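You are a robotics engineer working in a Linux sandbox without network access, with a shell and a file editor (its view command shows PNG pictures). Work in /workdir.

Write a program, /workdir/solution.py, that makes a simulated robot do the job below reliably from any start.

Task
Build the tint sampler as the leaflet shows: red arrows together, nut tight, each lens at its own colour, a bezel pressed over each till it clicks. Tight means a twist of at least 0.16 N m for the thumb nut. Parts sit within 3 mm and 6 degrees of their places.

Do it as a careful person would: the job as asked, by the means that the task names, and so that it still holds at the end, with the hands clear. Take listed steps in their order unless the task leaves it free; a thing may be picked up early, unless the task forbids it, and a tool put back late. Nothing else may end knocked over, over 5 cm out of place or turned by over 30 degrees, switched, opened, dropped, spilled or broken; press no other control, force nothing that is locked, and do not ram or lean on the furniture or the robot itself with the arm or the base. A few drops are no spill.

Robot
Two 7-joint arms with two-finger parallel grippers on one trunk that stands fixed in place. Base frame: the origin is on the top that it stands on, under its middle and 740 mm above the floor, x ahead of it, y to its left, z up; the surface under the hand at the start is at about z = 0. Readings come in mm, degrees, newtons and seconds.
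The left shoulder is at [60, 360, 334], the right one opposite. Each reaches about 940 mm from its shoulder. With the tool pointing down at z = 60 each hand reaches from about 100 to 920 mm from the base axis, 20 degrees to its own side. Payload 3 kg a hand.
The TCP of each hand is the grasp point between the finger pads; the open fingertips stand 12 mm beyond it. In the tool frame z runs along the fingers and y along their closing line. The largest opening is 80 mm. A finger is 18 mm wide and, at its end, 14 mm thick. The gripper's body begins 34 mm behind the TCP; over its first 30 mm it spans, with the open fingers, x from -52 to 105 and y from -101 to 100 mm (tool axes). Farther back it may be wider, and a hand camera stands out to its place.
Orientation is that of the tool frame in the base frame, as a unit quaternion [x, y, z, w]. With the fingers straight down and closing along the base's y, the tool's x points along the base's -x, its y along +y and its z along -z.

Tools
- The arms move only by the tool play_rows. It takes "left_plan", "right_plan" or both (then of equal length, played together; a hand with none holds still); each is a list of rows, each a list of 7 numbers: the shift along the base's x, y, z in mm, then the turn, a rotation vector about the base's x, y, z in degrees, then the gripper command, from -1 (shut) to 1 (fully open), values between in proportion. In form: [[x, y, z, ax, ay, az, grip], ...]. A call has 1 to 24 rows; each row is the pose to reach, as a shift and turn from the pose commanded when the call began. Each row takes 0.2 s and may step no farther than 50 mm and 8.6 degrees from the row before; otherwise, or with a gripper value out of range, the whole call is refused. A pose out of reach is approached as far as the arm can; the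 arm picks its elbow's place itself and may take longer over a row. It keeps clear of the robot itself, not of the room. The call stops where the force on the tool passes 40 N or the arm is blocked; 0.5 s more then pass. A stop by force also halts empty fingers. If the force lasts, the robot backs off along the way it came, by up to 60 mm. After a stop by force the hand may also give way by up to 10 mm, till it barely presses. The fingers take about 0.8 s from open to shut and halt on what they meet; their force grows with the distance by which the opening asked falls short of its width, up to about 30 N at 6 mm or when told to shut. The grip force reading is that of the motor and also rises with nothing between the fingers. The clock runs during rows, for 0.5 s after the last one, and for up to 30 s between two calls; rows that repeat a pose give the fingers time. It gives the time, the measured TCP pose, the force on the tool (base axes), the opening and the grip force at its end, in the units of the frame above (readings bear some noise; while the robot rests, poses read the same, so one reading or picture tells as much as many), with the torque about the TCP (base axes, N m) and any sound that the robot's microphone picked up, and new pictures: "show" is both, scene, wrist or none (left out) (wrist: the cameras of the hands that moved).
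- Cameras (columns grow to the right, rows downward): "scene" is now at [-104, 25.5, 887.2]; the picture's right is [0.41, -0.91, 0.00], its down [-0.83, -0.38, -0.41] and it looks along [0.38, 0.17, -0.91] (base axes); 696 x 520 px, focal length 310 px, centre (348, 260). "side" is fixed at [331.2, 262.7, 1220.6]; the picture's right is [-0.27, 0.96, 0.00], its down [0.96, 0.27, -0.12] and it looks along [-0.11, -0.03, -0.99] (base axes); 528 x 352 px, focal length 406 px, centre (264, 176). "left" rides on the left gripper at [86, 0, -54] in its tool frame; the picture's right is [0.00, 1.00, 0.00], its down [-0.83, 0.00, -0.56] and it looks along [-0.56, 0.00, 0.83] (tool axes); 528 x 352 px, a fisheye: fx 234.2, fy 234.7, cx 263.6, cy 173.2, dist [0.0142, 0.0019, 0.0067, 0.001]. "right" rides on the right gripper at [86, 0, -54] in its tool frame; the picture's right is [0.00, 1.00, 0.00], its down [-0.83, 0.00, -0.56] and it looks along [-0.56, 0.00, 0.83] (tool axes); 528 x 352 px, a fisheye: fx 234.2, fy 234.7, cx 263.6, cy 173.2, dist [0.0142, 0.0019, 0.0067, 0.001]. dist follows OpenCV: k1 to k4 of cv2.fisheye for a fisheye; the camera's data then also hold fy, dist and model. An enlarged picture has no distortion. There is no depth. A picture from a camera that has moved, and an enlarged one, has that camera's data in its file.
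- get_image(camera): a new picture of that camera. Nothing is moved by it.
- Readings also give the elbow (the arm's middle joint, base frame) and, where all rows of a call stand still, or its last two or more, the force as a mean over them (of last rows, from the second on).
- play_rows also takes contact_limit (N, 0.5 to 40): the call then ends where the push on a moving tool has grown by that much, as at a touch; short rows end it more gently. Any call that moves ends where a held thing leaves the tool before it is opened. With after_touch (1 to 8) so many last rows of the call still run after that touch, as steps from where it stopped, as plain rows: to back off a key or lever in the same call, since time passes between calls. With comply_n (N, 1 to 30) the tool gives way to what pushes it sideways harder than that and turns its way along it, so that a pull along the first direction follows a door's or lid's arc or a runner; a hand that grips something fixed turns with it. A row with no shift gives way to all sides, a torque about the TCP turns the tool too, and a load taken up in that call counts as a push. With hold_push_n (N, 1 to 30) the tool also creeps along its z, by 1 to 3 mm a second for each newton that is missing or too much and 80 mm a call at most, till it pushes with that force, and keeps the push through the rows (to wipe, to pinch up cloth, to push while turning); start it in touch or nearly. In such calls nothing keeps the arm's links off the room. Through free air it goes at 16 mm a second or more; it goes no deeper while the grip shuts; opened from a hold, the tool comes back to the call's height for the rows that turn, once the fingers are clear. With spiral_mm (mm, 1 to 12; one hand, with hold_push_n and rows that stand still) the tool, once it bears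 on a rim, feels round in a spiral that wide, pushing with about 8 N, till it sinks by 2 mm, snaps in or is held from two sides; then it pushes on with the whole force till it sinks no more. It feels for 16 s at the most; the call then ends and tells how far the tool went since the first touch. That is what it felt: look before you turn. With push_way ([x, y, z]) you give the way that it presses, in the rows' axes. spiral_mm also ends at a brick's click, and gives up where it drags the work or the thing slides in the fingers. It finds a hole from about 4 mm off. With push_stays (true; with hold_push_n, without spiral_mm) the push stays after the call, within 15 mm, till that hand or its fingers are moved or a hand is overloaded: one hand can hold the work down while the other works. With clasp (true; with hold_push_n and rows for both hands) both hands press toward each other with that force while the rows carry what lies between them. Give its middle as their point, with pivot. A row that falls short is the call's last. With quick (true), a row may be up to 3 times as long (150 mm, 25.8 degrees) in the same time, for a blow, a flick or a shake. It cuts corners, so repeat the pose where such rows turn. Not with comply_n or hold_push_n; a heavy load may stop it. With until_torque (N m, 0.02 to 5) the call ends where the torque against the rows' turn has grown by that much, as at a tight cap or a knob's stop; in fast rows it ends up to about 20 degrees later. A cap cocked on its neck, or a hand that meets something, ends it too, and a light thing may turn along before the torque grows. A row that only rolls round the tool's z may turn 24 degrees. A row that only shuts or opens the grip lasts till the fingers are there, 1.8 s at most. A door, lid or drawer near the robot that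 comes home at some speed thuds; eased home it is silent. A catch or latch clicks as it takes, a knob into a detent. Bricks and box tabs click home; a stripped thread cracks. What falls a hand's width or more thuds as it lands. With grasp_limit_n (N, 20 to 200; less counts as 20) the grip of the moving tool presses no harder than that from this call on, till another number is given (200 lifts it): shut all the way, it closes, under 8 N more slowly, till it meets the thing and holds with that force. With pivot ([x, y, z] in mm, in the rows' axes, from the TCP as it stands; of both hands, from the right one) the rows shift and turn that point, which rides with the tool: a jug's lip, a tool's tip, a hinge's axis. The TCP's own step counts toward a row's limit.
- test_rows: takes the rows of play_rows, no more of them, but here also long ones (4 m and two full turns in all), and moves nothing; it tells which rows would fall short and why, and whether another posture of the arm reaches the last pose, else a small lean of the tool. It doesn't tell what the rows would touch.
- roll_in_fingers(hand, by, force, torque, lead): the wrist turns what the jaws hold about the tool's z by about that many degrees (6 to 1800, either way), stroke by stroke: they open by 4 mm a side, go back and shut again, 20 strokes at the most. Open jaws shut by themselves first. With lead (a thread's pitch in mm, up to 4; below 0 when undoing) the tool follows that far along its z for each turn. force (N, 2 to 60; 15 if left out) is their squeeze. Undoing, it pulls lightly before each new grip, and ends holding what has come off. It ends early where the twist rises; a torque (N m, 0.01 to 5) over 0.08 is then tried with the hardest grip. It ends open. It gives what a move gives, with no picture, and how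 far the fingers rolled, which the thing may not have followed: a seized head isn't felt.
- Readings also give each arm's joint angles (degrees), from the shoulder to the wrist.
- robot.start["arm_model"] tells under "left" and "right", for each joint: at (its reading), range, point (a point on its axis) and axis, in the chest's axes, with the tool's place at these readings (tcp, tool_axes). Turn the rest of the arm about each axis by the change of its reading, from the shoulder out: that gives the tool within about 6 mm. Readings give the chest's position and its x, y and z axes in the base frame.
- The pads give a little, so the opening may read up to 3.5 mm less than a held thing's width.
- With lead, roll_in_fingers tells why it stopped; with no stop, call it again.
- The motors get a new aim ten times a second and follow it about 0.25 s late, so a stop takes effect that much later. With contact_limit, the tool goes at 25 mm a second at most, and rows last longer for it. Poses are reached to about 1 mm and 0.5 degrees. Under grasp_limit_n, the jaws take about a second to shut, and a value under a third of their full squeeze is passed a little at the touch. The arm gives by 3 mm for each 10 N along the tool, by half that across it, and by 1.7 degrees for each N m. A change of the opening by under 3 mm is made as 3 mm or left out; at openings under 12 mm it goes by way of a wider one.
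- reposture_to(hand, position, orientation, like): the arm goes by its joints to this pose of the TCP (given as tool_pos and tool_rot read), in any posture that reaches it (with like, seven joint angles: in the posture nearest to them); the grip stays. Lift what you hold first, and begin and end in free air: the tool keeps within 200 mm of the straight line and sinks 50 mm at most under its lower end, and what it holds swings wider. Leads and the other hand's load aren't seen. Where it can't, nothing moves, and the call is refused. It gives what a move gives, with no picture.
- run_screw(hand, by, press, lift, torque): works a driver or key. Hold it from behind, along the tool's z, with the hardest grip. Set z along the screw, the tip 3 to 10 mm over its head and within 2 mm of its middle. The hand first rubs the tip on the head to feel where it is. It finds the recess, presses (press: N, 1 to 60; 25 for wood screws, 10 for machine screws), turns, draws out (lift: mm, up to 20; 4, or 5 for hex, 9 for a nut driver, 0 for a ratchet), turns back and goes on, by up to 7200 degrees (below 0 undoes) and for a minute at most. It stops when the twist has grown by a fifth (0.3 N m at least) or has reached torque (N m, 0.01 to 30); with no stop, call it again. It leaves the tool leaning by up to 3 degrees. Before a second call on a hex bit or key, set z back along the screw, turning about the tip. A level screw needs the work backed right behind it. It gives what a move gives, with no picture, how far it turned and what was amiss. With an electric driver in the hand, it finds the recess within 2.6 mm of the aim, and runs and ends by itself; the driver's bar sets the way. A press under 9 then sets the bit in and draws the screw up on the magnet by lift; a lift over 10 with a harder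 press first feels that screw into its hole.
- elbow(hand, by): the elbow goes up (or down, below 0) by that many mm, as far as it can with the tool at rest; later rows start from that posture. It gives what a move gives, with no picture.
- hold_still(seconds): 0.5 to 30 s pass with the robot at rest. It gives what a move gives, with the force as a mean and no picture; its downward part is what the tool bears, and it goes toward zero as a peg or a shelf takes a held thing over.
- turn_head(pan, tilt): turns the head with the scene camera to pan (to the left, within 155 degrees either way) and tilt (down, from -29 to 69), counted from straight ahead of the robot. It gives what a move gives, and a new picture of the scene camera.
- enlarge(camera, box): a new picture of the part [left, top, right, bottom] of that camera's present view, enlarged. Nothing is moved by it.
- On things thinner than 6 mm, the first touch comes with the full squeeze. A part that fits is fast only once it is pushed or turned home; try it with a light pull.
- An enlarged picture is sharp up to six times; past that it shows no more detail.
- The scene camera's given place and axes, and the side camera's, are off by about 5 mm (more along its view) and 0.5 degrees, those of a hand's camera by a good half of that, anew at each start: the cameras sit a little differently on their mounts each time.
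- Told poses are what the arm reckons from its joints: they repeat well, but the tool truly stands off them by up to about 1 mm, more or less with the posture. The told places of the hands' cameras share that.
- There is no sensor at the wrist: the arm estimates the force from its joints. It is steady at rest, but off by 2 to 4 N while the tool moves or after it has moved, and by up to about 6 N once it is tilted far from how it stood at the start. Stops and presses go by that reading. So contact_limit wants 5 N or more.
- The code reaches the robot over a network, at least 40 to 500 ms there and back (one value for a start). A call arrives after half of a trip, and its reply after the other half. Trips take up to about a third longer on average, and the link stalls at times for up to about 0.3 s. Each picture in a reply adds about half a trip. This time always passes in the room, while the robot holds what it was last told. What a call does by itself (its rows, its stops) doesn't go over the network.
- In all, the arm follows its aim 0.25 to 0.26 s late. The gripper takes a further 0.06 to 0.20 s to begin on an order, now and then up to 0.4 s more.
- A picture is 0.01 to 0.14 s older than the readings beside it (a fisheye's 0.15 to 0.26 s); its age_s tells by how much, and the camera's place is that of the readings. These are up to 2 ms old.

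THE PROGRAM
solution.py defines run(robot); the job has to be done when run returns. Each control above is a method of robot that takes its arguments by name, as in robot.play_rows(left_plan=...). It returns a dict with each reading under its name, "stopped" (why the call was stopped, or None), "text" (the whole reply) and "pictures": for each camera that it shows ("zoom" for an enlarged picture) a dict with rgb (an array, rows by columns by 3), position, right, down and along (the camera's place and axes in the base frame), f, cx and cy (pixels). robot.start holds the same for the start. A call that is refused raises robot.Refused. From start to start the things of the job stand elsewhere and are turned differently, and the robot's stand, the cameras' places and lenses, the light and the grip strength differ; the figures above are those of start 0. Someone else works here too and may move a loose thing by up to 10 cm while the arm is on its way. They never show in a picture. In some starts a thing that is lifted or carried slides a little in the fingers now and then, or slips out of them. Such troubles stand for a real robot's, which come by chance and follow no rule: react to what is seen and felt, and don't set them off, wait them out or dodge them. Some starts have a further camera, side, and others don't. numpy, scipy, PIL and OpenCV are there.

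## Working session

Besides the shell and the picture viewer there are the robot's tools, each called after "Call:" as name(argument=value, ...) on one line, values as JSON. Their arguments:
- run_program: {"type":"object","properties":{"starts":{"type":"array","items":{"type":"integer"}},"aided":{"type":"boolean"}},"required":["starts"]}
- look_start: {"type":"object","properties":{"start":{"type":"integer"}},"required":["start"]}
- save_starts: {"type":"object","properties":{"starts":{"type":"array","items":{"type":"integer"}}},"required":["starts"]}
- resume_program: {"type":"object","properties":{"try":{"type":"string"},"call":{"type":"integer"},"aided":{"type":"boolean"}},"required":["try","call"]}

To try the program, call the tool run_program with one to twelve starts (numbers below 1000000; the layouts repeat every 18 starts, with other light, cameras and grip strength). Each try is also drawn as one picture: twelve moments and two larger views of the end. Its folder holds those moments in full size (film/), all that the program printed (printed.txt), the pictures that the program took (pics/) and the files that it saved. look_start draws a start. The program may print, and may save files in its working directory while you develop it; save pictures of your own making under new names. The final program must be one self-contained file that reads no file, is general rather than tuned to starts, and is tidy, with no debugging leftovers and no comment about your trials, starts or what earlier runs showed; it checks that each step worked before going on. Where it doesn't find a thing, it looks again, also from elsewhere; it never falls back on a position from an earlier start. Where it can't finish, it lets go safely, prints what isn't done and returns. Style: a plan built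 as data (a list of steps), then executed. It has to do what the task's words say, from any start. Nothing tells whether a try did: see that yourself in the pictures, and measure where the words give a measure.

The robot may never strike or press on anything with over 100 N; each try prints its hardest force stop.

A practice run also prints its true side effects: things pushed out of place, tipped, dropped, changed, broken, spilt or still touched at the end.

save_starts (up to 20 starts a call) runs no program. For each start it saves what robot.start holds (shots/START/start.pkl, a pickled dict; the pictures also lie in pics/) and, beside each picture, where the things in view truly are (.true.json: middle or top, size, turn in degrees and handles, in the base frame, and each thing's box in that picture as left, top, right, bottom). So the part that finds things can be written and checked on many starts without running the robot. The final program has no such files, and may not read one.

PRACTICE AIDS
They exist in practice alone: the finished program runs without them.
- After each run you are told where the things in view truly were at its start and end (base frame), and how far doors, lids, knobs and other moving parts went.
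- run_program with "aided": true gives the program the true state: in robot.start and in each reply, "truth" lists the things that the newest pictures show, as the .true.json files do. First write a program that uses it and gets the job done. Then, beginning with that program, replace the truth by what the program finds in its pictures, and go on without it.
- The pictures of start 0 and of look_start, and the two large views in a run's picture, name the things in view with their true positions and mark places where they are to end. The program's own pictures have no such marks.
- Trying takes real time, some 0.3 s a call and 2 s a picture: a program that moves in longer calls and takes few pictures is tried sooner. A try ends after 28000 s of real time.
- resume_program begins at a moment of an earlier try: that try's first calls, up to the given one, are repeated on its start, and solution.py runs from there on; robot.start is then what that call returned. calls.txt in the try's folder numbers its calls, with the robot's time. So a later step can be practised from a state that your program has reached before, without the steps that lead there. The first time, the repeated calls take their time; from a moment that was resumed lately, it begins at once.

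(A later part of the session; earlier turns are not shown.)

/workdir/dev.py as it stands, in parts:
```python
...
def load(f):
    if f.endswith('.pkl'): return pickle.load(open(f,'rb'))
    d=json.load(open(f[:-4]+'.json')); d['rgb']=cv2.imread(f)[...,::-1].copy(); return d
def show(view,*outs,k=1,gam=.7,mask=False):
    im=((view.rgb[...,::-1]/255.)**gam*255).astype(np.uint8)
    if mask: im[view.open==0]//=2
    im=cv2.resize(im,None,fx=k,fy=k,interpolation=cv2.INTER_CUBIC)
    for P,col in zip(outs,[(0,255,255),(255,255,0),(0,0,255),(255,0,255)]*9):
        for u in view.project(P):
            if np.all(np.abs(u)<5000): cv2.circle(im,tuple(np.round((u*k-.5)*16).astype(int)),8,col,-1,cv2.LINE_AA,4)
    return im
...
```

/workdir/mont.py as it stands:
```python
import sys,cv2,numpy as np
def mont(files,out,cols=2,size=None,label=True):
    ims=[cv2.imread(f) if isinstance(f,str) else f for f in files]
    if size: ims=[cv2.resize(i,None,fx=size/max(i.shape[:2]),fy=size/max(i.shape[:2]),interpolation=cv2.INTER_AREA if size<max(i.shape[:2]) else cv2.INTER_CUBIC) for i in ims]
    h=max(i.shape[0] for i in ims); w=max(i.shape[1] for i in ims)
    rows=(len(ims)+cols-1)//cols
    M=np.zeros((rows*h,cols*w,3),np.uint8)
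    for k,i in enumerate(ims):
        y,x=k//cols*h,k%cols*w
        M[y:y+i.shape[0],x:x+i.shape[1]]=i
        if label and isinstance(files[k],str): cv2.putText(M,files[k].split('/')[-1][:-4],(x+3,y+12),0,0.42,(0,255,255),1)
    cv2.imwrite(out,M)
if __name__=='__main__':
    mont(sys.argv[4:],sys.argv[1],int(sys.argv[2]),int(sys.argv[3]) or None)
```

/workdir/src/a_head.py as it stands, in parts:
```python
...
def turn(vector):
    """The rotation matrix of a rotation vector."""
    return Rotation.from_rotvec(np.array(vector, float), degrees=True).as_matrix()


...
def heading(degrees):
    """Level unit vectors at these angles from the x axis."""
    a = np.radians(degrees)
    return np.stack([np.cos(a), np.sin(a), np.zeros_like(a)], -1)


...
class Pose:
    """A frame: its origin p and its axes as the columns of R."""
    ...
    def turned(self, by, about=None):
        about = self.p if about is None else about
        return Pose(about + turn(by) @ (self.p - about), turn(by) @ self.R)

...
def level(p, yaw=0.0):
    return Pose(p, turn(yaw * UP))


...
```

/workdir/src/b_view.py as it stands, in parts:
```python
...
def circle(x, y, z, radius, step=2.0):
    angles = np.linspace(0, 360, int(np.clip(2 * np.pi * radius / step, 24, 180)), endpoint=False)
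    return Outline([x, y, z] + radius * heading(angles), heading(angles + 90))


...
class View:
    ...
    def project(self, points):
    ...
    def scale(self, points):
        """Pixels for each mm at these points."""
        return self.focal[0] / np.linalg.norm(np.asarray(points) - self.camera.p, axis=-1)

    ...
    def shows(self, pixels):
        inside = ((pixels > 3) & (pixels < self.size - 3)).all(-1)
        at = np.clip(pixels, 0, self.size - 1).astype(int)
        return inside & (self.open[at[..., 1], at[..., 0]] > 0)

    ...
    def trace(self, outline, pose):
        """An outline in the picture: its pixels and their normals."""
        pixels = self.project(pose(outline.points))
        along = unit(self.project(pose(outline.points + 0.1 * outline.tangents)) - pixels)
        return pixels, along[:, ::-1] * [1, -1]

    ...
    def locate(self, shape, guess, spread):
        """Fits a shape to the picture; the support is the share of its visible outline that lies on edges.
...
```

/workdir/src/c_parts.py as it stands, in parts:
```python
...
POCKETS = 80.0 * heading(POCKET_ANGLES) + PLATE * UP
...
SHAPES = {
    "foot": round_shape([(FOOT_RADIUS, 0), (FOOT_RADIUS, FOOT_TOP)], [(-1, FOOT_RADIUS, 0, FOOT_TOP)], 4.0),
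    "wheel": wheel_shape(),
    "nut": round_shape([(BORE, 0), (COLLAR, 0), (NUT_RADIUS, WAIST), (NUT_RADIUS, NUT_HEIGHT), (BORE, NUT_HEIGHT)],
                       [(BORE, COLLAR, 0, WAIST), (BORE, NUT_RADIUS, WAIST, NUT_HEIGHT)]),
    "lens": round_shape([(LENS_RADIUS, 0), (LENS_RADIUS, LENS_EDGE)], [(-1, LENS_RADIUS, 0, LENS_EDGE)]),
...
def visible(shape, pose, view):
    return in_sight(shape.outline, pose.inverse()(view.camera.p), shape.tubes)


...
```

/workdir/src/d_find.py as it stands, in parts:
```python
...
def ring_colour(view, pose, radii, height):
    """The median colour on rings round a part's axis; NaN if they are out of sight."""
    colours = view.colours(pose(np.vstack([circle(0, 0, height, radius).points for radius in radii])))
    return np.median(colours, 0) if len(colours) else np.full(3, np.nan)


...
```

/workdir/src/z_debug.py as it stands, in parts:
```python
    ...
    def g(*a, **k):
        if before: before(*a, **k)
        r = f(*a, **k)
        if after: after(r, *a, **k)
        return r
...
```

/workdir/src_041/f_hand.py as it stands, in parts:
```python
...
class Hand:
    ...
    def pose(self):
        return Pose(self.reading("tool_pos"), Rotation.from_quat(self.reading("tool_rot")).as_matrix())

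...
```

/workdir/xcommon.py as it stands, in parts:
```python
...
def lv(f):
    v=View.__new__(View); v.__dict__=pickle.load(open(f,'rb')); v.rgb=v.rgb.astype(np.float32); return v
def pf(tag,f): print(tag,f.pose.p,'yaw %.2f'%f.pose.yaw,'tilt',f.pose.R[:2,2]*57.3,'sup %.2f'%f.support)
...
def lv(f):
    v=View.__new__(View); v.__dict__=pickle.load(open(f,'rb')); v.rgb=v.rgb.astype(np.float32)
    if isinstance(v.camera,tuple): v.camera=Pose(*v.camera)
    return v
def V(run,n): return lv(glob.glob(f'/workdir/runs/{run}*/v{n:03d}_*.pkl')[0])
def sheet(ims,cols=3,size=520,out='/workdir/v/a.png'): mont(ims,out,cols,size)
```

```bash
cd /workdir && cat src/j_job.py; cat xcommon.py ed.py tr.sh t37.py
```

```text
# ---------------------------------------------------------------- the job

NUT_START = 8.5  # how far the nut rides above the hub when it meets the thread
TIGHT = 0.3  # N m; well over what is asked, since the twist reading is coarse
TRIES = 12


class Job:
    """The steps of the leaflet. Each may be begun again after a setback."""

    def __init__(self, robot):
        self.link = Link(robot)
        self.hands = [Hand(self.link, side) for side in ("left", "right")]
        self.room = Room(self.hands)
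        self.stock = Stock(self.link, self.room)
        self.handler = Handler(self.room, self.stock)
        self.pockets = None  # for each colour, the seat of its lens and bezel in the wheel's frame
        self.home, self.lifted = None, False  # the sampler's first yaw, and whether it has been lifted to turn it
        self.snaps_before = {}  # for each colour, the snaps heard before its bezel's turn came

    def get_ready(self):
        for hand in self.hands:
            hand.rise(hand.berth[2])
            reach = (hand.pose.p - hand.chain.shoulder) * [1, 1, 0]
            hand.move(hand.pose.shifted(unit(reach) * min(440 - apart(reach), 0)))
        for hand in self.hands:
            self.room.park(hand)
        for hand in self.hands:
            hand.grip(FULL_OPENING)
            hand.calibrate()

    def mount_wheel(self):
        stock, handler, wheel = self.stock, self.handler, self.stock.wheel
        hand = handler.visit(stock.foot, stock.foot.pose.yaw + grid([-70, 70], range(-45, 46, 15)).sum(1))
        handler.sight(hand, stock.foot)
        seat = level([*stock.foot.pose.p[:2], stock.foot.pose.p[2] + FOOT_TOP], stock.foot.pose.yaw)
        if apart(wheel.pose.p, seat.p) > AT_SEAT:
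            hand, view = handler.fetch([wheel], seat)
            dots = read_dots(view, wheel.pose)
            if dots is None:
                raise Setback("the wheel's dots can't be read")
            self.pockets = {colour: Pose(POCKETS[pocket]) for colour, pocket in dots.items()}
            handler.carry(handler.over(hand, seat, [seat.yaw + hand.yaw - (hand.pose @ hand.hold).yaw]))
            handler.refit_hold(hand, hand.look(envelope(hand.pose @ hand.hold, 80, 0)))
            goal = handler.goal(hand, seat)
            hand.move(goal.shifted((HOVER - goal.p[2]) * UP))
            if not hand.lower(goal.shifted(27 * UP)) or hand.rock_down(goal, 27, -0.5) > 2.5:
                raise Setback("the wheel did not go onto the post")
            handler.let_go(hand)
        handler.sight(hand, wheel)
        if np.linalg.norm(wheel.pose.p - seat.p) > 3 or abs(wrap(wheel.pose.yaw - seat.yaw)) > 5:
            raise Setback("the wheel does not sit right")
        stock.fit(wheel, Pose([0, 0, 0]))
        stock.fit(stock.foot, Pose(-FOOT_TOP * UP))
        self.home = seat.yaw

    def start_nut(self):
        """Sets the nut on the stud and turns it into the thread."""
        handler, seat = self.handler, Pose((HUB_TOP + NUT_START) * UP)
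        hand, _ = handler.fetch([self.stock.nut], self.stock.wheel.pose @ seat)
        stance, span = self.room.swivel(hand, grasp_point("nut", self.stock.wheel.pose @ seat), GRIPS["nut"].wide)
        goal = handler.line_up(stance, seat, 14)
        if not hand.lower(goal.shifted(6 * UP)) or hand.rock_down(goal, 6, -1.5) > 2.2:
            raise Setback("the nut did not go onto the stud")
        hand.load = None
        self.stock.fit(self.stock.nut, seat)
        hand.screw(span)
        handler.let_go(hand)

    def twist(self, hand, count):
        """Turns on in small steps; yields the twist reading after each."""
        for _ in range(count):
            hand.screw(5.0)
            yield hand.reading("wrist_torque")[2]

    def proves_tight(self, hand):
        """Takes the nut and turns it on slowly, till the twist is surely enough."""
        idle = np.mean(list(self.twist(hand, 4)))
        self.take_nut(hand)
        twists = []
        for reading in self.twist(hand, 14):
            twists.append(reading - idle)
            if len(twists) > 4 and np.mean(twists[-4:]) > TIGHT:
                return True
        return False

    def over_nut(self):
        """The best stance for turning the nut, and the angle that it allows."""
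        swivels = [self.room.swivel(hand, grasp_point("nut", self.stock.nut.pose), GRIPS["nut"].wide) for hand in self.hands]
        return max(swivels, key=lambda swivel: swivel[0].merit * (1 if swivel[0].hand.parked else 1.3))

    def straddle_nut(self, hand):
        if not hand.lower(hand.at(grasp_point("nut", self.stock.nut.pose))):
            raise Setback("the fingers met something beside the nut")

    def take_nut(self, hand):
        hand.grip(SHUT)
        if not grips(hand, "nut"):
            raise Setback("the fingers did not get the nut")

    def fasten_nut(self):
        stock, handler, nut = self.stock, self.handler, self.stock.nut
        if apart(nut.pose.p, stock.wheel.pose.p) > AT_SEAT:
            self.start_nut()
        stance, span = self.over_nut()
        snug = tight = False
        for _ in range(int(3600 / max(span, 60)) + 4):
            hand = self.room.travel(stance)
            hand.grip(GRIPS["nut"].wide)
            nut.seat = None
            stock.refit_sampler(handler.sight(hand, nut))
            place = stock.wheel.pose.inverse()(nut.pose.p)
            if apart(place) > AT_SEAT:
                raise Setback("the nut has come off the stud")
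            nut.seat = Pose(place * UP)
            if tight and place[2] > HUB_TOP + 2.5:
                raise Setback("the nut is stuck above the hub")
            if tight:
                return
            self.straddle_nut(hand)
            if snug:
                snug = tight = self.proves_tight(hand)
            else:
                self.take_nut(hand)
                snug = bool(hand.screw(span, until_torque=0.25)["stopped"])
            handler.let_go(hand)
        raise Setback("the nut does not get tight")

    def turn_sampler(self, yaw):
        """Lifts the sampler a little by its nut, and sets it down again at this yaw."""
        stock, handler = self.stock, self.handler
        for _ in range(4):
            if abs(wrap(stock.wheel.pose.yaw - yaw)) < 10:
                return
            stance, span = self.over_nut()
            hand = self.room.travel(stance)
            hand.grip(GRIPS["nut"].wide)
            stock.refit_sampler(handler.look_at(hand, stock.nut))
            self.straddle_nut(hand)
            self.take_nut(hand)
            low, before, self.lifted = hand.aim, hand.yaw, True
            if not hand.play(hand.way(low.shifted(10 * UP), 2.0))["stopped"]:
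                hand.screw(min((stock.wheel.pose.yaw - yaw) % 360, span, 180), pitch=0.0, step=ROW_TURN)
            stock.move_sampler(stock.wheel.pose.turned((hand.yaw - before) * UP))
            hand.play(hand.way(Pose(low.p, hand.aim.R), 1.5))
            handler.let_go(hand)
            view = handler.look_at(hand, stock.wheel)
            stock.refit_sampler(view, range(-20, 21, 4))
            stock.move_sampler(facing_arrow(view, "wheel", stock.wheel.pose) or stock.wheel.pose)
        raise Setback("the sampler does not turn")

    def bring_within_reach(self, kind, seat):
        """Turns the sampler if a pocket lies where no hand can work."""
        stock, options = self.stock, []
        wheel = stock.wheel.pose
        for yaw in (wheel.yaw, *(self.home + np.array([0, 180, 90, 270]))):
            stock.move_sampler(level(wheel.p, yaw))
            options.append((min(self.handler.reaches(kind, stock.wheel.pose @ seat), 10), yaw))
            if options[-1][0] == 10:
                break
        stock.move_sampler(wheel)
        self.turn_sampler(best_of(options)[1])

    def turn_sampler_back(self):
        if self.lifted:
            self.turn_sampler(self.home)
            self.fasten_nut()

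    def offset(self, thing, seat):
        """Where a part lies as seen from its seat."""
        return (self.stock.wheel.pose @ seat).inverse()(thing.pose.p)

    def seat_lens(self, colour):
        stock, handler, lens, seat = self.stock, self.handler, self.stock.lenses[colour], self.pockets[colour]
        if apart(self.offset(lens, seat)) > AT_SEAT:
            self.bring_within_reach("lens", seat)
            hand, _ = handler.fetch([lens], stock.wheel.pose @ seat)
            goal = handler.line_up(handler.over(hand, stock.wheel.pose @ seat), seat, 30)
            if not hand.lower(goal.shifted(7 * UP)):
                raise Setback(f"the {lens.name} met something over its pocket")
            tips_on_rim = RIM_TOP - PLATE - (goal.p[2] - TIP - (stock.wheel.pose @ seat).p[2])
            height = hand.rock_down(goal, 7, max(tips_on_rim, 0) - 1.3)
            hand.play([goal.shifted(height * UP)])
            handler.let_go(hand)
        else:
            hand = handler.visit(lens)
        for _ in range(4):
            view = handler.look_at(hand, lens)
            stock.refit_sampler(view)
            pose = lens_at_pocket(view, stock.wheel.pose @ seat)
            if pose and pose.tilt < 4:
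                return stock.fit(lens, seat)
            if pose:
                lens.pose = pose
            else:
                handler.sight(hand, lens)
            if apart(self.offset(lens, seat)) > AT_SEAT:
                break
            hand = self.centre_lens(lens, stock.wheel.pose @ seat)
        raise Setback(f"the {lens.name} is not in its pocket")

    def centre_lens(self, lens, pocket):
        """Closes the fingers round a lens that rests on its pocket's rim, so that it slides in."""
        yaws = bearing(lens.pose.p - pocket.p) + grid([-90, 90], [-15, 0, 15]).sum(1)
        place = pocket.p + (RIM_TOP - PLATE + TIP + 0.6) * UP
        hand = self.room.travel(self.room.stance(self.hands, place + 3 * UP, 58.0, yaws))
        hand.grip(58.0)
        hand.lower(hand.at(place))
        hand.grip(2 * LENS_RADIUS - 1)
        hand.grip(GRIPS["lens"].wide)
        hand.rise()
        return hand

    def press(self, hand, pose):
        """Presses down from a pose, harder and harder, till something snaps."""
        before = self.link.snaps
        for depth in (3.5, 7.0, 10.0, 13.0):
            stopped = hand.play(hand.way(pose.shifted(-depth * UP), 1.5))["stopped"]
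            if stopped or self.link.snaps > before or np.linalg.norm(hand.reading("wrist_force")) > 30:
                break
        hand.play([pose])

    def set_on_rim(self, hand, seat, snaps):
        """Gets the held bezel over a pocket's rim, and returns the tool's goal. It fits at one yaw in thirty degrees."""
        yaws = ALL_YAWS
        for twist in (15, 7, 15, 15, 0):
            goal = self.handler.line_up(self.handler.over(hand, self.stock.wheel.pose @ seat, yaws), seat, 32)
            if hand.lower(goal.shifted(7 * UP)) and hand.rock_down(goal, 7, -0.5) < 1.7 or self.link.snaps > snaps:
                return goal
            hand.rise()
            yaws = goal.yaw + twist + np.arange(0.0, 360.0, 30.0)
        raise Setback("the bezel does not go over the rim")

    def press_bezel(self, colour):
        stock, handler, seat = self.stock, self.handler, self.pockets[colour]
        before = self.snaps_before.setdefault(colour, self.link.snaps)
        bezel = min(stock.loose("bezel"), key=lambda bezel: apart(self.offset(bezel, seat)))
        if apart(self.offset(bezel, seat)) > AT_SEAT:
            self.bring_within_reach("bezel", seat)
            hand, _ = handler.fetch(stock.loose("bezel"), stock.wheel.pose @ seat)
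            bezel, goal = hand.load, self.set_on_rim(hand, seat, before)
            bezel.pose, hand.load = stock.wheel.pose @ seat, None
            if self.link.snaps == before:
                self.press(hand, goal)
            handler.let_go(hand)
        else:
            hand = handler.visit(bezel)
        handler.sight(hand, bezel)
        if self.link.snaps == before and apart(self.offset(bezel, seat)) < 2.5:
            top = bezel.pose.p + (BEZEL_TOP + TIP) * UP
            hand.grip(2 * BEZEL_HOLE + 1)
            above = hand.at(top)
            hand.move(above.shifted(2 * UP))
            self.press(hand, above)
            hand.rise()
            handler.sight(hand, bezel)
        if self.link.snaps == before or np.linalg.norm(self.offset(bezel, seat)) > 3:
            handler.pick(bezel, handler.choose([bezel], stock.wheel.pose @ seat)[1])
            raise Setback("the bezel did not click")
        stock.fit(bezel, seat)

    def stand_clear(self):
        for hand in self.hands:
            self.room.park(hand)

    def give_up(self):
        """Sets down what a hand still holds, right where it is."""
        for hand in self.hands:
            with suppress(Setback):
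                if hand.load:
                    hand.lower(hand.at([*hand.pose.p[:2], GRIPS[hand.load.kind].height]), feel=HOVER)
            with suppress(Setback):
                self.handler.let_go(hand)

    def attempt(self, step):
        """Does a step, and begins it again after a setback; returns the last setback if it can't be done."""
        for failures in range(TRIES):
            self.room.whim = min(0.1 * failures, 0.5)
            try:
                self.handler.free_hands()
                if step.needs_parts and (self.stock.in_doubt or failures % 4 == 3):
                    self.stock.survey()
                return step.action(self, *step.arguments)
            except Setback as setback:
                print(f"{step.title}: {setback}")
                reason = setback
        return reason


Step = namedtuple("Step", "title action arguments needs_parts", defaults=((), True))
PLAN = [
    Step("get the hands ready", Job.get_ready, needs_parts=False),
    Step("put the wheel on the foot, arrows together", Job.mount_wheel),
    Step("screw the thumb nut tight", Job.fasten_nut),
    *(Step(f"seat the {colour} lens", Job.seat_lens, (colour,)) for colour in TINTS),
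    *(Step(f"press a bezel over the {colour} lens", Job.press_bezel, (colour,)) for colour in TINTS),
    Step("leave the sampler facing as it did", Job.turn_sampler_back),
    Step("take the hands clear", Job.stand_clear, needs_parts=False),
]


def run(robot):
    job = Job(robot)
    for number, step in enumerate(PLAN):
        if job.attempt(step):
            job.give_up()
            for closing in PLAN[max(number + 1, len(PLAN) - 2):]:
                job.attempt(closing)
            print("Not done:", "; ".join(step.title for step in PLAN[number:-1] or [step]))
            return
    print("The tint sampler is built.")
import sys; sys.path.insert(0,'/workdir')
from dev import *
def snap(name,view,*outs,**k):
    cv2.imwrite(name+'.png',show(view,*outs,**k)); keep(name,view)
def keep(name,view):
    d=dict(view.__dict__); d['rgb']=d['rgb'].astype(np.uint8); pickle.dump(d,open(name+'.pkl','wb'))
def lv(f):
    v=View.__new__(View); v.__dict__=pickle.load(open(f,'rb')); v.rgb=v.rgb.astype(np.float32); return v
def pf(tag,f): print(tag,f.pose.p,'yaw %.2f'%f.pose.yaw,'tilt',f.pose.R[:2,2]*57.3,'sup %.2f'%f.support)
def st(h,tag,r=None):
    r=r or {}; extra={k:v for k,v in r.items() if not k.startswith(('left','right','chest','head','stopped','stops so')) and k not in('text','pictures','time_s','truth') and v is not None}
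    print(tag,'t',h.link.readings['time_s'],'at',h.pose.p,'e',h.pose.p-h.aim.p,'F',h.reading('wrist_force'),'Tz',h.reading('wrist_torque')[2],'w',h.width,extra or '',(r.get('stopped') or '')[:75])
def resumed(robot,start):
    s=pickle.load(open(f'/workdir/shots/{start%18}/start.pkl','rb'))
    class R:
        def __getattr__(self,n): return getattr(robot,n)
    r=R(); r.start=s; link=Link(r); L=Hand(link,'left'); R_=Hand(link,'right')
    link('hold_still',seconds=.5)
    for h in(L,R_): h.aim=h.pose; h.opening=h.width if h.reading('grip_force')<10 else 0
    return link,L,R_
def go(h,p,yaw,swing=0):
    q=h.chain.solve(np.array(p,float),yaw,swing)[0]; t=h.link.readings['time_s']; q0=h.posture
    try: h.take_posture(q); print('go',p,yaw,swing,'dt %.1f'%(h.link.readings['time_s']-t),'q',h.posture.round(),'err',np.abs(h.posture-q).max().round(1),(h.pose.p-p).round(1))
    except Setback as e: print('FAIL',p,yaw,swing,q,e)
def lv(f):
    v=View.__new__(View); v.__dict__=pickle.load(open(f,'rb')); v.rgb=v.rgb.astype(np.float32)
    if isinstance(v.camera,tuple): v.camera=Pose(*v.camera)
    return v
def V(run,n): return lv(glob.glob(f'/workdir/runs/{run}*/v{n:03d}_*.pkl')[0])
def sheet(ims,cols=3,size=520,out='/workdir/v/a.png'): mont(ims,out,cols,size)
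def sub(p,*pairs):
    p='/workdir/'+p; s=open(p).read()
    for a,b in pairs:
        assert s.count(a)==1,(p,a,s.count(a)); s=s.replace(a,b)
    open(p,'w').write(s)
def cut(p,start,end,new):
    p='/workdir/'+p; s=open(p).read(); a=s.index(start); b=s.index(end,a+1) if end else len(s)
    open(p,'w').write(s[:a]+new+s[b:])
#!/bin/bash
# tr.sh run from to [exclude]
awk -v a=$2 -v b=$3 '$1+0>=a && $1+0<=b' runs/$1*/trace.txt | grep -v "${4:-look v}" | sed 's/ yaw -\?0.0 tilt 0.0//; s/np.float64(\([0-9.]\{3\}\)[0-9]*)/\1/; s/; the commanded.*//; s/  */ /g; s/\(\[[0-9.]*, [0-9.]*, [0-9.]*\),[0-9., ]*\]/\1..]/' | cut -c1-${W:-170}
exec(open('xcommon.py').read())
def flip(p): return Pose(p,turn([180,0,0]))
ims=[]
for run,n,k,g in [('042_start1017',11,'nut',flip([447.6,-197,15])),('042_start1017',9,'nut',flip([490,-118,15])),('042_start1010',81,'bezel',flip([261,37,13]))]:
    v=V(run,n); sh=SHAPES[k]
    f=max((v.locate(sh,g.turned(t*heading(y)),np.array([3,3,3,4,4,.1])) for t,y in [(0,0),(9,0),(9,90),(9,180),(9,270)]),key=lambda f:f.support); pf(k,f)
    im=show(v,f.pose(visible(sh,f.pose,v).points),k=2); c=(v.project(f.pose.p)*2).astype(int); r=int(v.scale(f.pose.p)*2*(sh.radius+8))
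    ims.append(im[max(c[1]-r,0):c[1]+r,max(c[0]-r,0):c[0]+r])
sheet(ims,3,560)
```

```bash
cd /workdir && cat dev.py | head -40; cat > t38.py <<'E'
exec(open('xcommon.py').read())
def flip(p): return Pose(p,turn([180,0,0]))
v=V('042_start1010',81); sh=SHAPES['bezel']; g=flip([261,37,13])
f=max((v.locate(sh,g.turned(t*heading(y)),np.array([3,3,3,4,4,.1])) for t,y in [(0,0),(9,0),(9,90),(9,180),(9,270)]),key=lambda f:f.support); pf('b',f)
ims=[]
for pts in (None,f.pose(visible(sh,f.pose,v).points)):
    im=show(v,*([] if pts is None else [pts]),k=3); c=(v.project(f.pose.p)*3).astype(int); r=int(v.scale(f.pose.p)*3*(sh.radius+8))
    im=im[max(c[1]-r,0):c[1]+r,max(c[0]-r,0):c[0]+r]
    ims.append(np.clip(255*(im/255.)**0.6,0,255).astype(np.uint8))
sheet(ims,2,700)
E
python t38.py
```

```text
import pickle, json, glob, os
from mont import mont
for _f in sorted(glob.glob('/workdir/src/[a-y]_*.py')): exec(compile(open(_f).read(),_f,'exec'))
def load(f):
    if f.endswith('.pkl'): return pickle.load(open(f,'rb'))
    d=json.load(open(f[:-4]+'.json')); d['rgb']=cv2.imread(f)[...,::-1].copy(); return d
def show(view,*outs,k=1,gam=.7,mask=False):
    im=((view.rgb[...,::-1]/255.)**gam*255).astype(np.uint8)
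    if mask: im[view.open==0]//=2
    im=cv2.resize(im,None,fx=k,fy=k,interpolation=cv2.INTER_CUBIC)
    for P,col in zip(outs,[(0,255,255),(255,255,0),(0,0,255),(255,0,255)]*9):
        for u in view.project(P):
            if np.all(np.abs(u)<5000): cv2.circle(im,tuple(np.round((u*k-.5)*16).astype(int)),8,col,-1,cv2.LINE_AA,4)
    return im
np.set_printoptions(precision=2,suppress=True,linewidth=160)
b [264.24  32.21  14.93] yaw 0.00 tilt [  0.05 -10.89] sup 0.74
```

View /workdir/v/a.png

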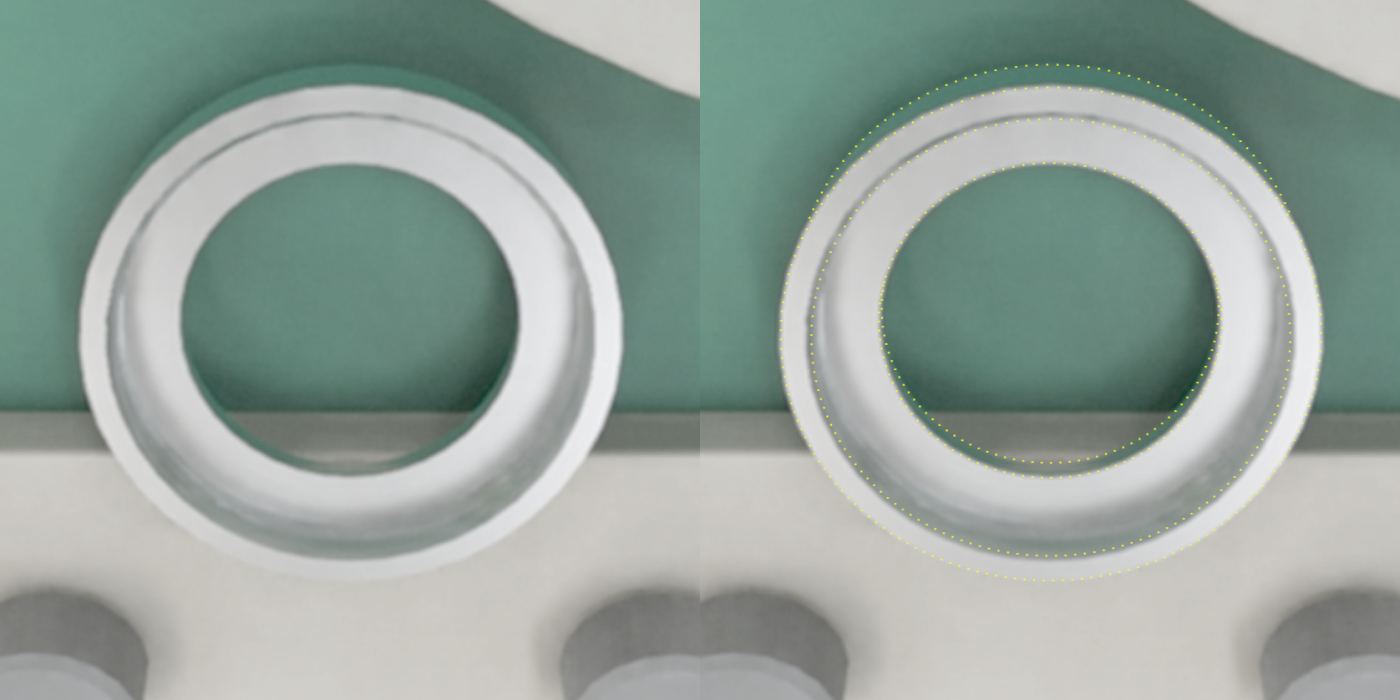

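```bash
cd /workdir && cat > t39.py <<'E'
exec(open('xcommon.py').read())
ims=[show(V(r,n)) for r,n in [('042_start1011',25),('042_start1011',26),('042_start1013',67),('042_start1013',73),('042_start1015',82),('042_start1024',9)]]
sheet(ims,3,560)
E
python t39.py; W=230 ./tr.sh 042_start1011 0 9999 "look v\|travel\|screw" | grep -A14 -m1 "DROP brown"
```

```text
 418.4 DROP brown lens [321. 87. 92.] from sampler 95
 422.6 SETBACK dropped on purpose call 230
 427.3 sight foot [338.79 180.12 -0.08] yaw 179.9 tilt 0.0 was [339.53 180.27 1.1 ] [1.0] v025_foot
 427.3 wheel [338.98 180.3 22.93] yaw -179.7 tilt 0.0 sup 0.83
 427.3 inspect [('foot', 2.0, 339.0, 180.0, 1.0), ('lens', 0.62, 334.0, 180.0, 30.0)]
 437.8 round 15 weakest [(0.61, 'brown lens', 321.0, 87.0, 26.0), (0.79, 'pink lens', 296.0, -23.0, 20.0), (0.8, 'blue lens', 309.0, -148.0, 20.0)]
 450.5 round 15 weakest [(0.61, 'brown lens', 321.0, 87.0, 26.0), (0.79, 'pink lens', 296.0, -23.0, 20.0), (0.8, 'blue lens', 309.0, -148.0, 20.0)]
 462.9 round 15 weakest [(0.61, 'brown lens', 321.0, 87.0, 26.0), (0.79, 'pink lens', 296.0, -23.0, 20.0), (0.8, 'blue lens', 309.0, -148.0, 20.0)]
 477.9 round 15 weakest [(0.61, 'brown lens', 321.0, 87.0, 26.0), (0.79, 'pink lens', 296.0, -23.0, 20.0), (0.8, 'blue lens', 309.0, -148.0, 20.0)]
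 499.0 round 15 weakest [(0.61, 'brown lens', 321.0, 87.0, 26.0), (0.82, 'green lens', 229.0, -226.0, 20.0), (0.82, 'purple lens', 231.0, -84.0, 20.0)]
 518.6 round 15 weakest [(0.61, 'brown lens', 321.0, 87.0, 26.0), (0.82, 'green lens', 229.0, -226.0, 20.0), (0.82, 'purple lens', 231.0, -84.0, 20.0)]
 527.9 round 15 weakest [(0.61, 'brown lens', 321.0, 87.0, 26.0), (0.82, 'green lens', 229.0, -226.0, 20.0), (0.82, 'purple lens', 231.0, -84.0, 20.0)]
 527.9 survey [('bezel', 100.0, 174.0), ('bezel', 490.0, -357.0), ('bezel', 525.0, -56.0), ('bezel', 385.0, -330.0), ('bezel', 641.0, -151.0), ('bezel', 115.0, -162.0), ('bezel', 419.0, -11.0), ('bezel', 381.0, -119.0), ('brown le
 538.2 sight brown lens [317.12 108.59 36.72] yaw -0.0 tilt 2.6 was [321.4 87.1 26. ] [0.69, 0.6, 0.67..] v026_lens
 544.6 SETBACK the brown lens is not where it was call 301
```

View /workdir/v/a.png

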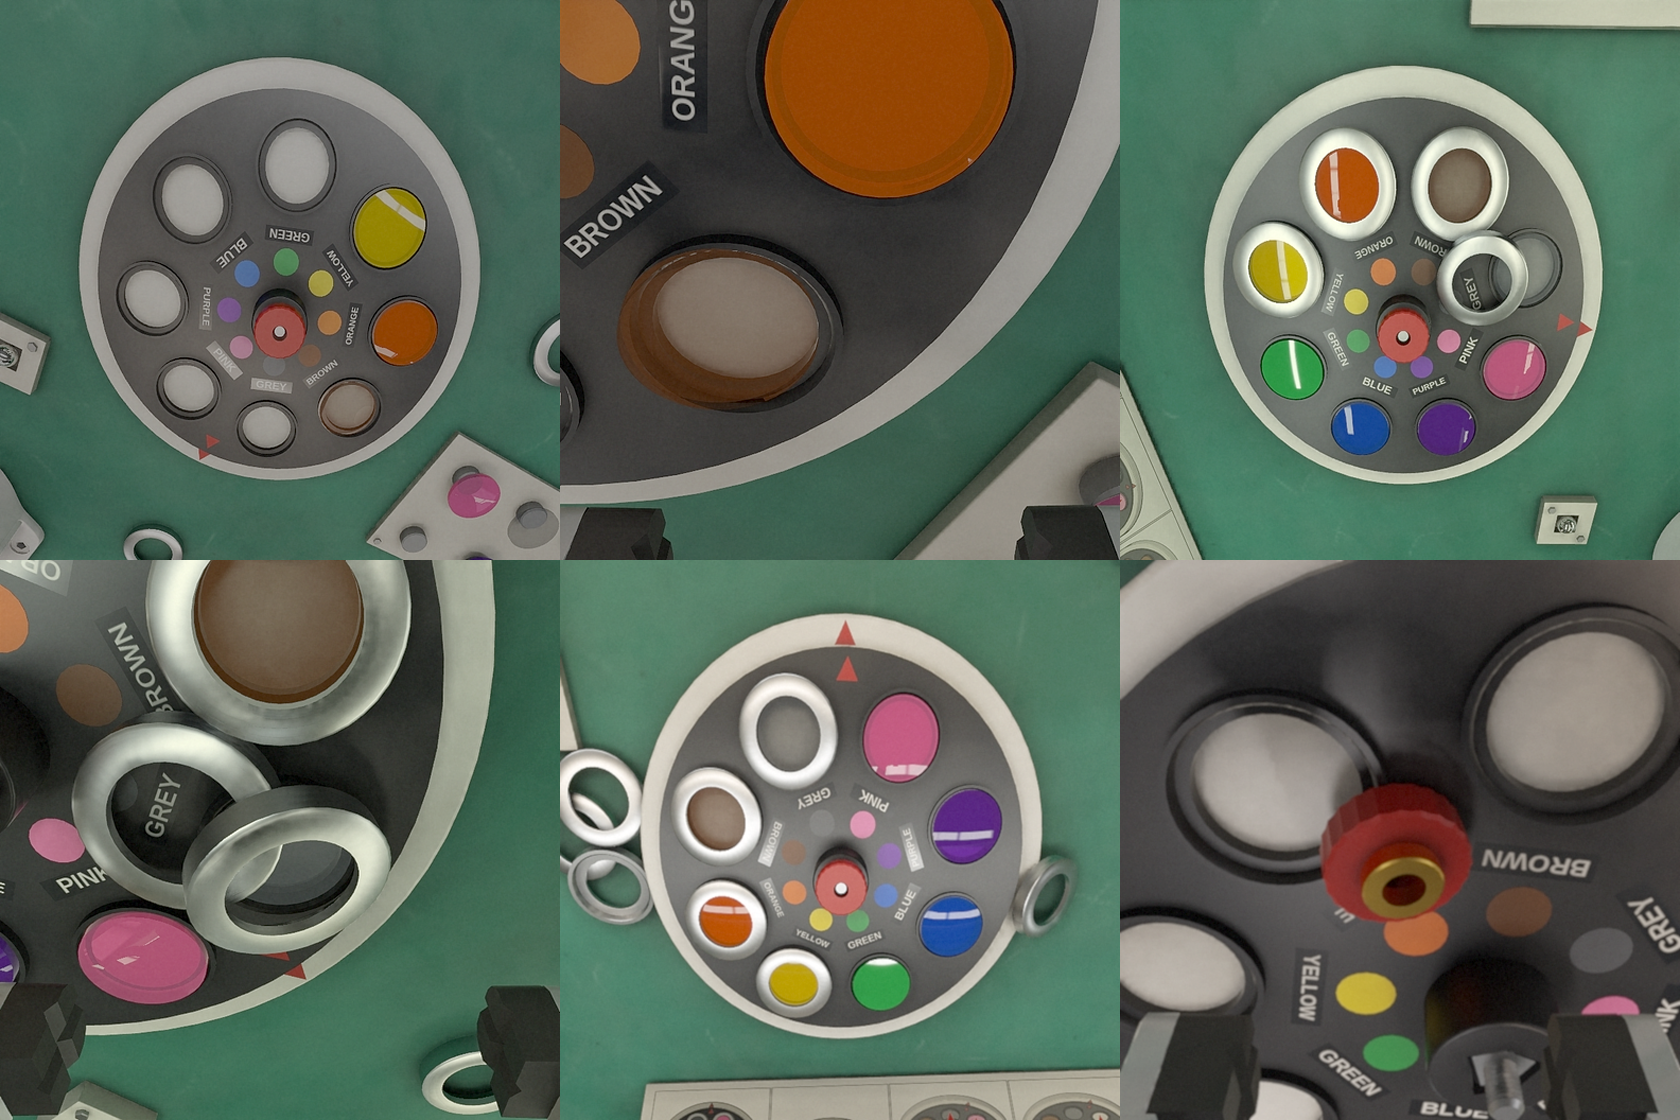

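```bash
cd /workdir && cat > t40.py <<'E'
exec(open('xcommon.py').read())
import re
order=['grey','brown','orange','yellow','green','blue','purple','pink']
res={}
for d in sorted(glob.glob('runs/04[12]_*')):
    if not os.path.isdir(d): continue
    wheel=None; filled=set(); step=None
    for l in open(d+'/trace.txt'):
        m=re.search(r' wheel \[(.*?)\] yaw (\S+)',l)
        if m and 'sight' not in l: wheel=level(np.array(m[1].split(),float),float(m[2]))
        m=re.search(r'STEP seat the (\w+)',l)
        if m: step=m[1]
        m=re.search(r'(v\d+_pocket)',l)
        if m:
            filled.add(step); v=lv(f'{d}/{m[1]}.pkl')
            white=ring_colour(v,wheel,[117,120,123],0).min()
            for k,c in enumerate(order):
                P=wheel@Pose(POCKETS[k]); px=v.project(P(circle(0,0,0,8).points))
                if v.shows(px).all():
                    res.setdefault((c if c in filled else 'empty'),[]).append((ring_colour(v,P,[4,8],0).min()/white,ring_colour(v,P,[4,8],0).min()))
for k,r in res.items():
    r=np.array(r); print(k,len(r),'nan',np.isnan(r[:,0]).sum(),np.nanpercentile(r[:,0],[0,5,50,95,100]),np.percentile(r[:,1],[0,50,100]))
E
python t40.py 2>&1 | tail -12; python - <<'E'
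import json,glob
f=glob.glob('/workdir/shots/0/pics/*scene*.true.json')[0]
d=json.load(open(f))
for t in (d if isinstance(d,list) else d['things'] if 'things' in d else d.values()):
    s=json.dumps(t)
    if 'lens' in s or 'nut' in s: print(s[:260])
E
```

```text
yellow 30 nan 0 [0.   0.   0.   0.01 0.02] [0.   0.34 2.08]
orange 17 nan 0 [0.   0.   0.   0.01 0.01] [0.   0.34 1.57]
brown 21 nan 0 [0.4  0.46 0.5  0.67 0.73] [ 49.66  69.68 102.35]
grey 18 nan 0 [0.56 0.56 0.64 0.8  0.81] [ 68.13  88.73 116.71]
pink 17 nan 0 [0.37 0.38 0.43 0.51 0.55] [48.05 55.64 69.52]
purple 16 nan 0 [0.1  0.1  0.12 0.15 0.16] [10.53 15.61 25.19]
blue 17 nan 0 [0.05 0.05 0.07 0.09 0.1 ] [ 6.32 10.36 14.47]
green 10 nan 0 [0.1  0.1  0.12 0.15 0.15] [10.47 16.75 25.16]
empty 17 nan 0 [0.53 0.57 0.77 1.17 1.41] [ 72.44 103.8  170.71]
{"name": "lens wheel", "centre": [211.0, 591.0, 12.0], "size": [226.0, 226.0, 24.0], "yaw": 141.0, "tilt": 0, "foot_top_z": [0.0, 24.0], "box": [238, 199, 265, 228]}
{"name": "tinted lens disc", "centre": [246.0, -30.0, 23.0], "size": [40.0, 40.0, 6.0], "yaw": -88.0, "tilt": 0, "foot_top_z": [20.0, 26.0], "box": [408, 284, 422, 297]}
{"name": "tinted lens disc", "centre": [180.0, -105.0, 23.0], "size": [40.0, 40.0, 6.0], "yaw": -90.0, "tilt": 0, "foot_top_z": [20.0, 26.0], "box": [425, 314, 440, 329]}
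{"name": "tinted lens disc", "centre": [253.0, -179.0, 23.0], "size": [40.0, 40.0, 6.0], "yaw": -91.0, "tilt": 0, "foot_top_z": [20.0, 26.0], "box": [458, 302, 473, 316]}
{"name": "tinted lens disc", "centre": [174.0, 32.0, 23.0], "size": [40.0, 40.0, 6.0], "yaw": -85.0, "tilt": 0, "foot_top_z": [20.0, 26.0], "box": [379, 297, 393, 311]}
{"name": "tinted lens disc", "centre": [180.0, -182.0, 23.0], "size": [40.0, 40.0, 6.0], "yaw": -93.0, "tilt": 0, "foot_top_z": [20.0, 26.0], "box": [452, 326, 467, 340]}
{"name": "tinted lens disc", "centre": [253.0, -105.0, 23.0], "size": [40.0, 40.0, 6.0], "yaw": -90.0, "tilt": 0, "foot_top_z": [20.0, 26.0], "box": [434, 291, 448, 305]}
{"name": "tinted lens disc", "centre": [185.0, -39.0, 23.0], "size": [40.0, 40.0, 6.0], "yaw": -85.0, "tilt": 0, "foot_top_z": [20.0, 26.0], "box": [404, 303, 418, 317]}
{"name": "tinted lens disc", "centre": [247.0, 43.0, 23.0], "size": [40.0, 40.0, 6.0], "yaw": -94.0, "tilt": 0, "foot_top_z": [20.0, 26.0], "box": [385, 274, 399, 287]}
{"name": "thumb nut", "centre": [442.0, 387.0, 8.0], "size": [30.0, 30.0, 15.0], "yaw": 170.0, "tilt": 0, "foot_top_z": [0.0, 15.0], "box": [313, 190, 322, 199]}
```

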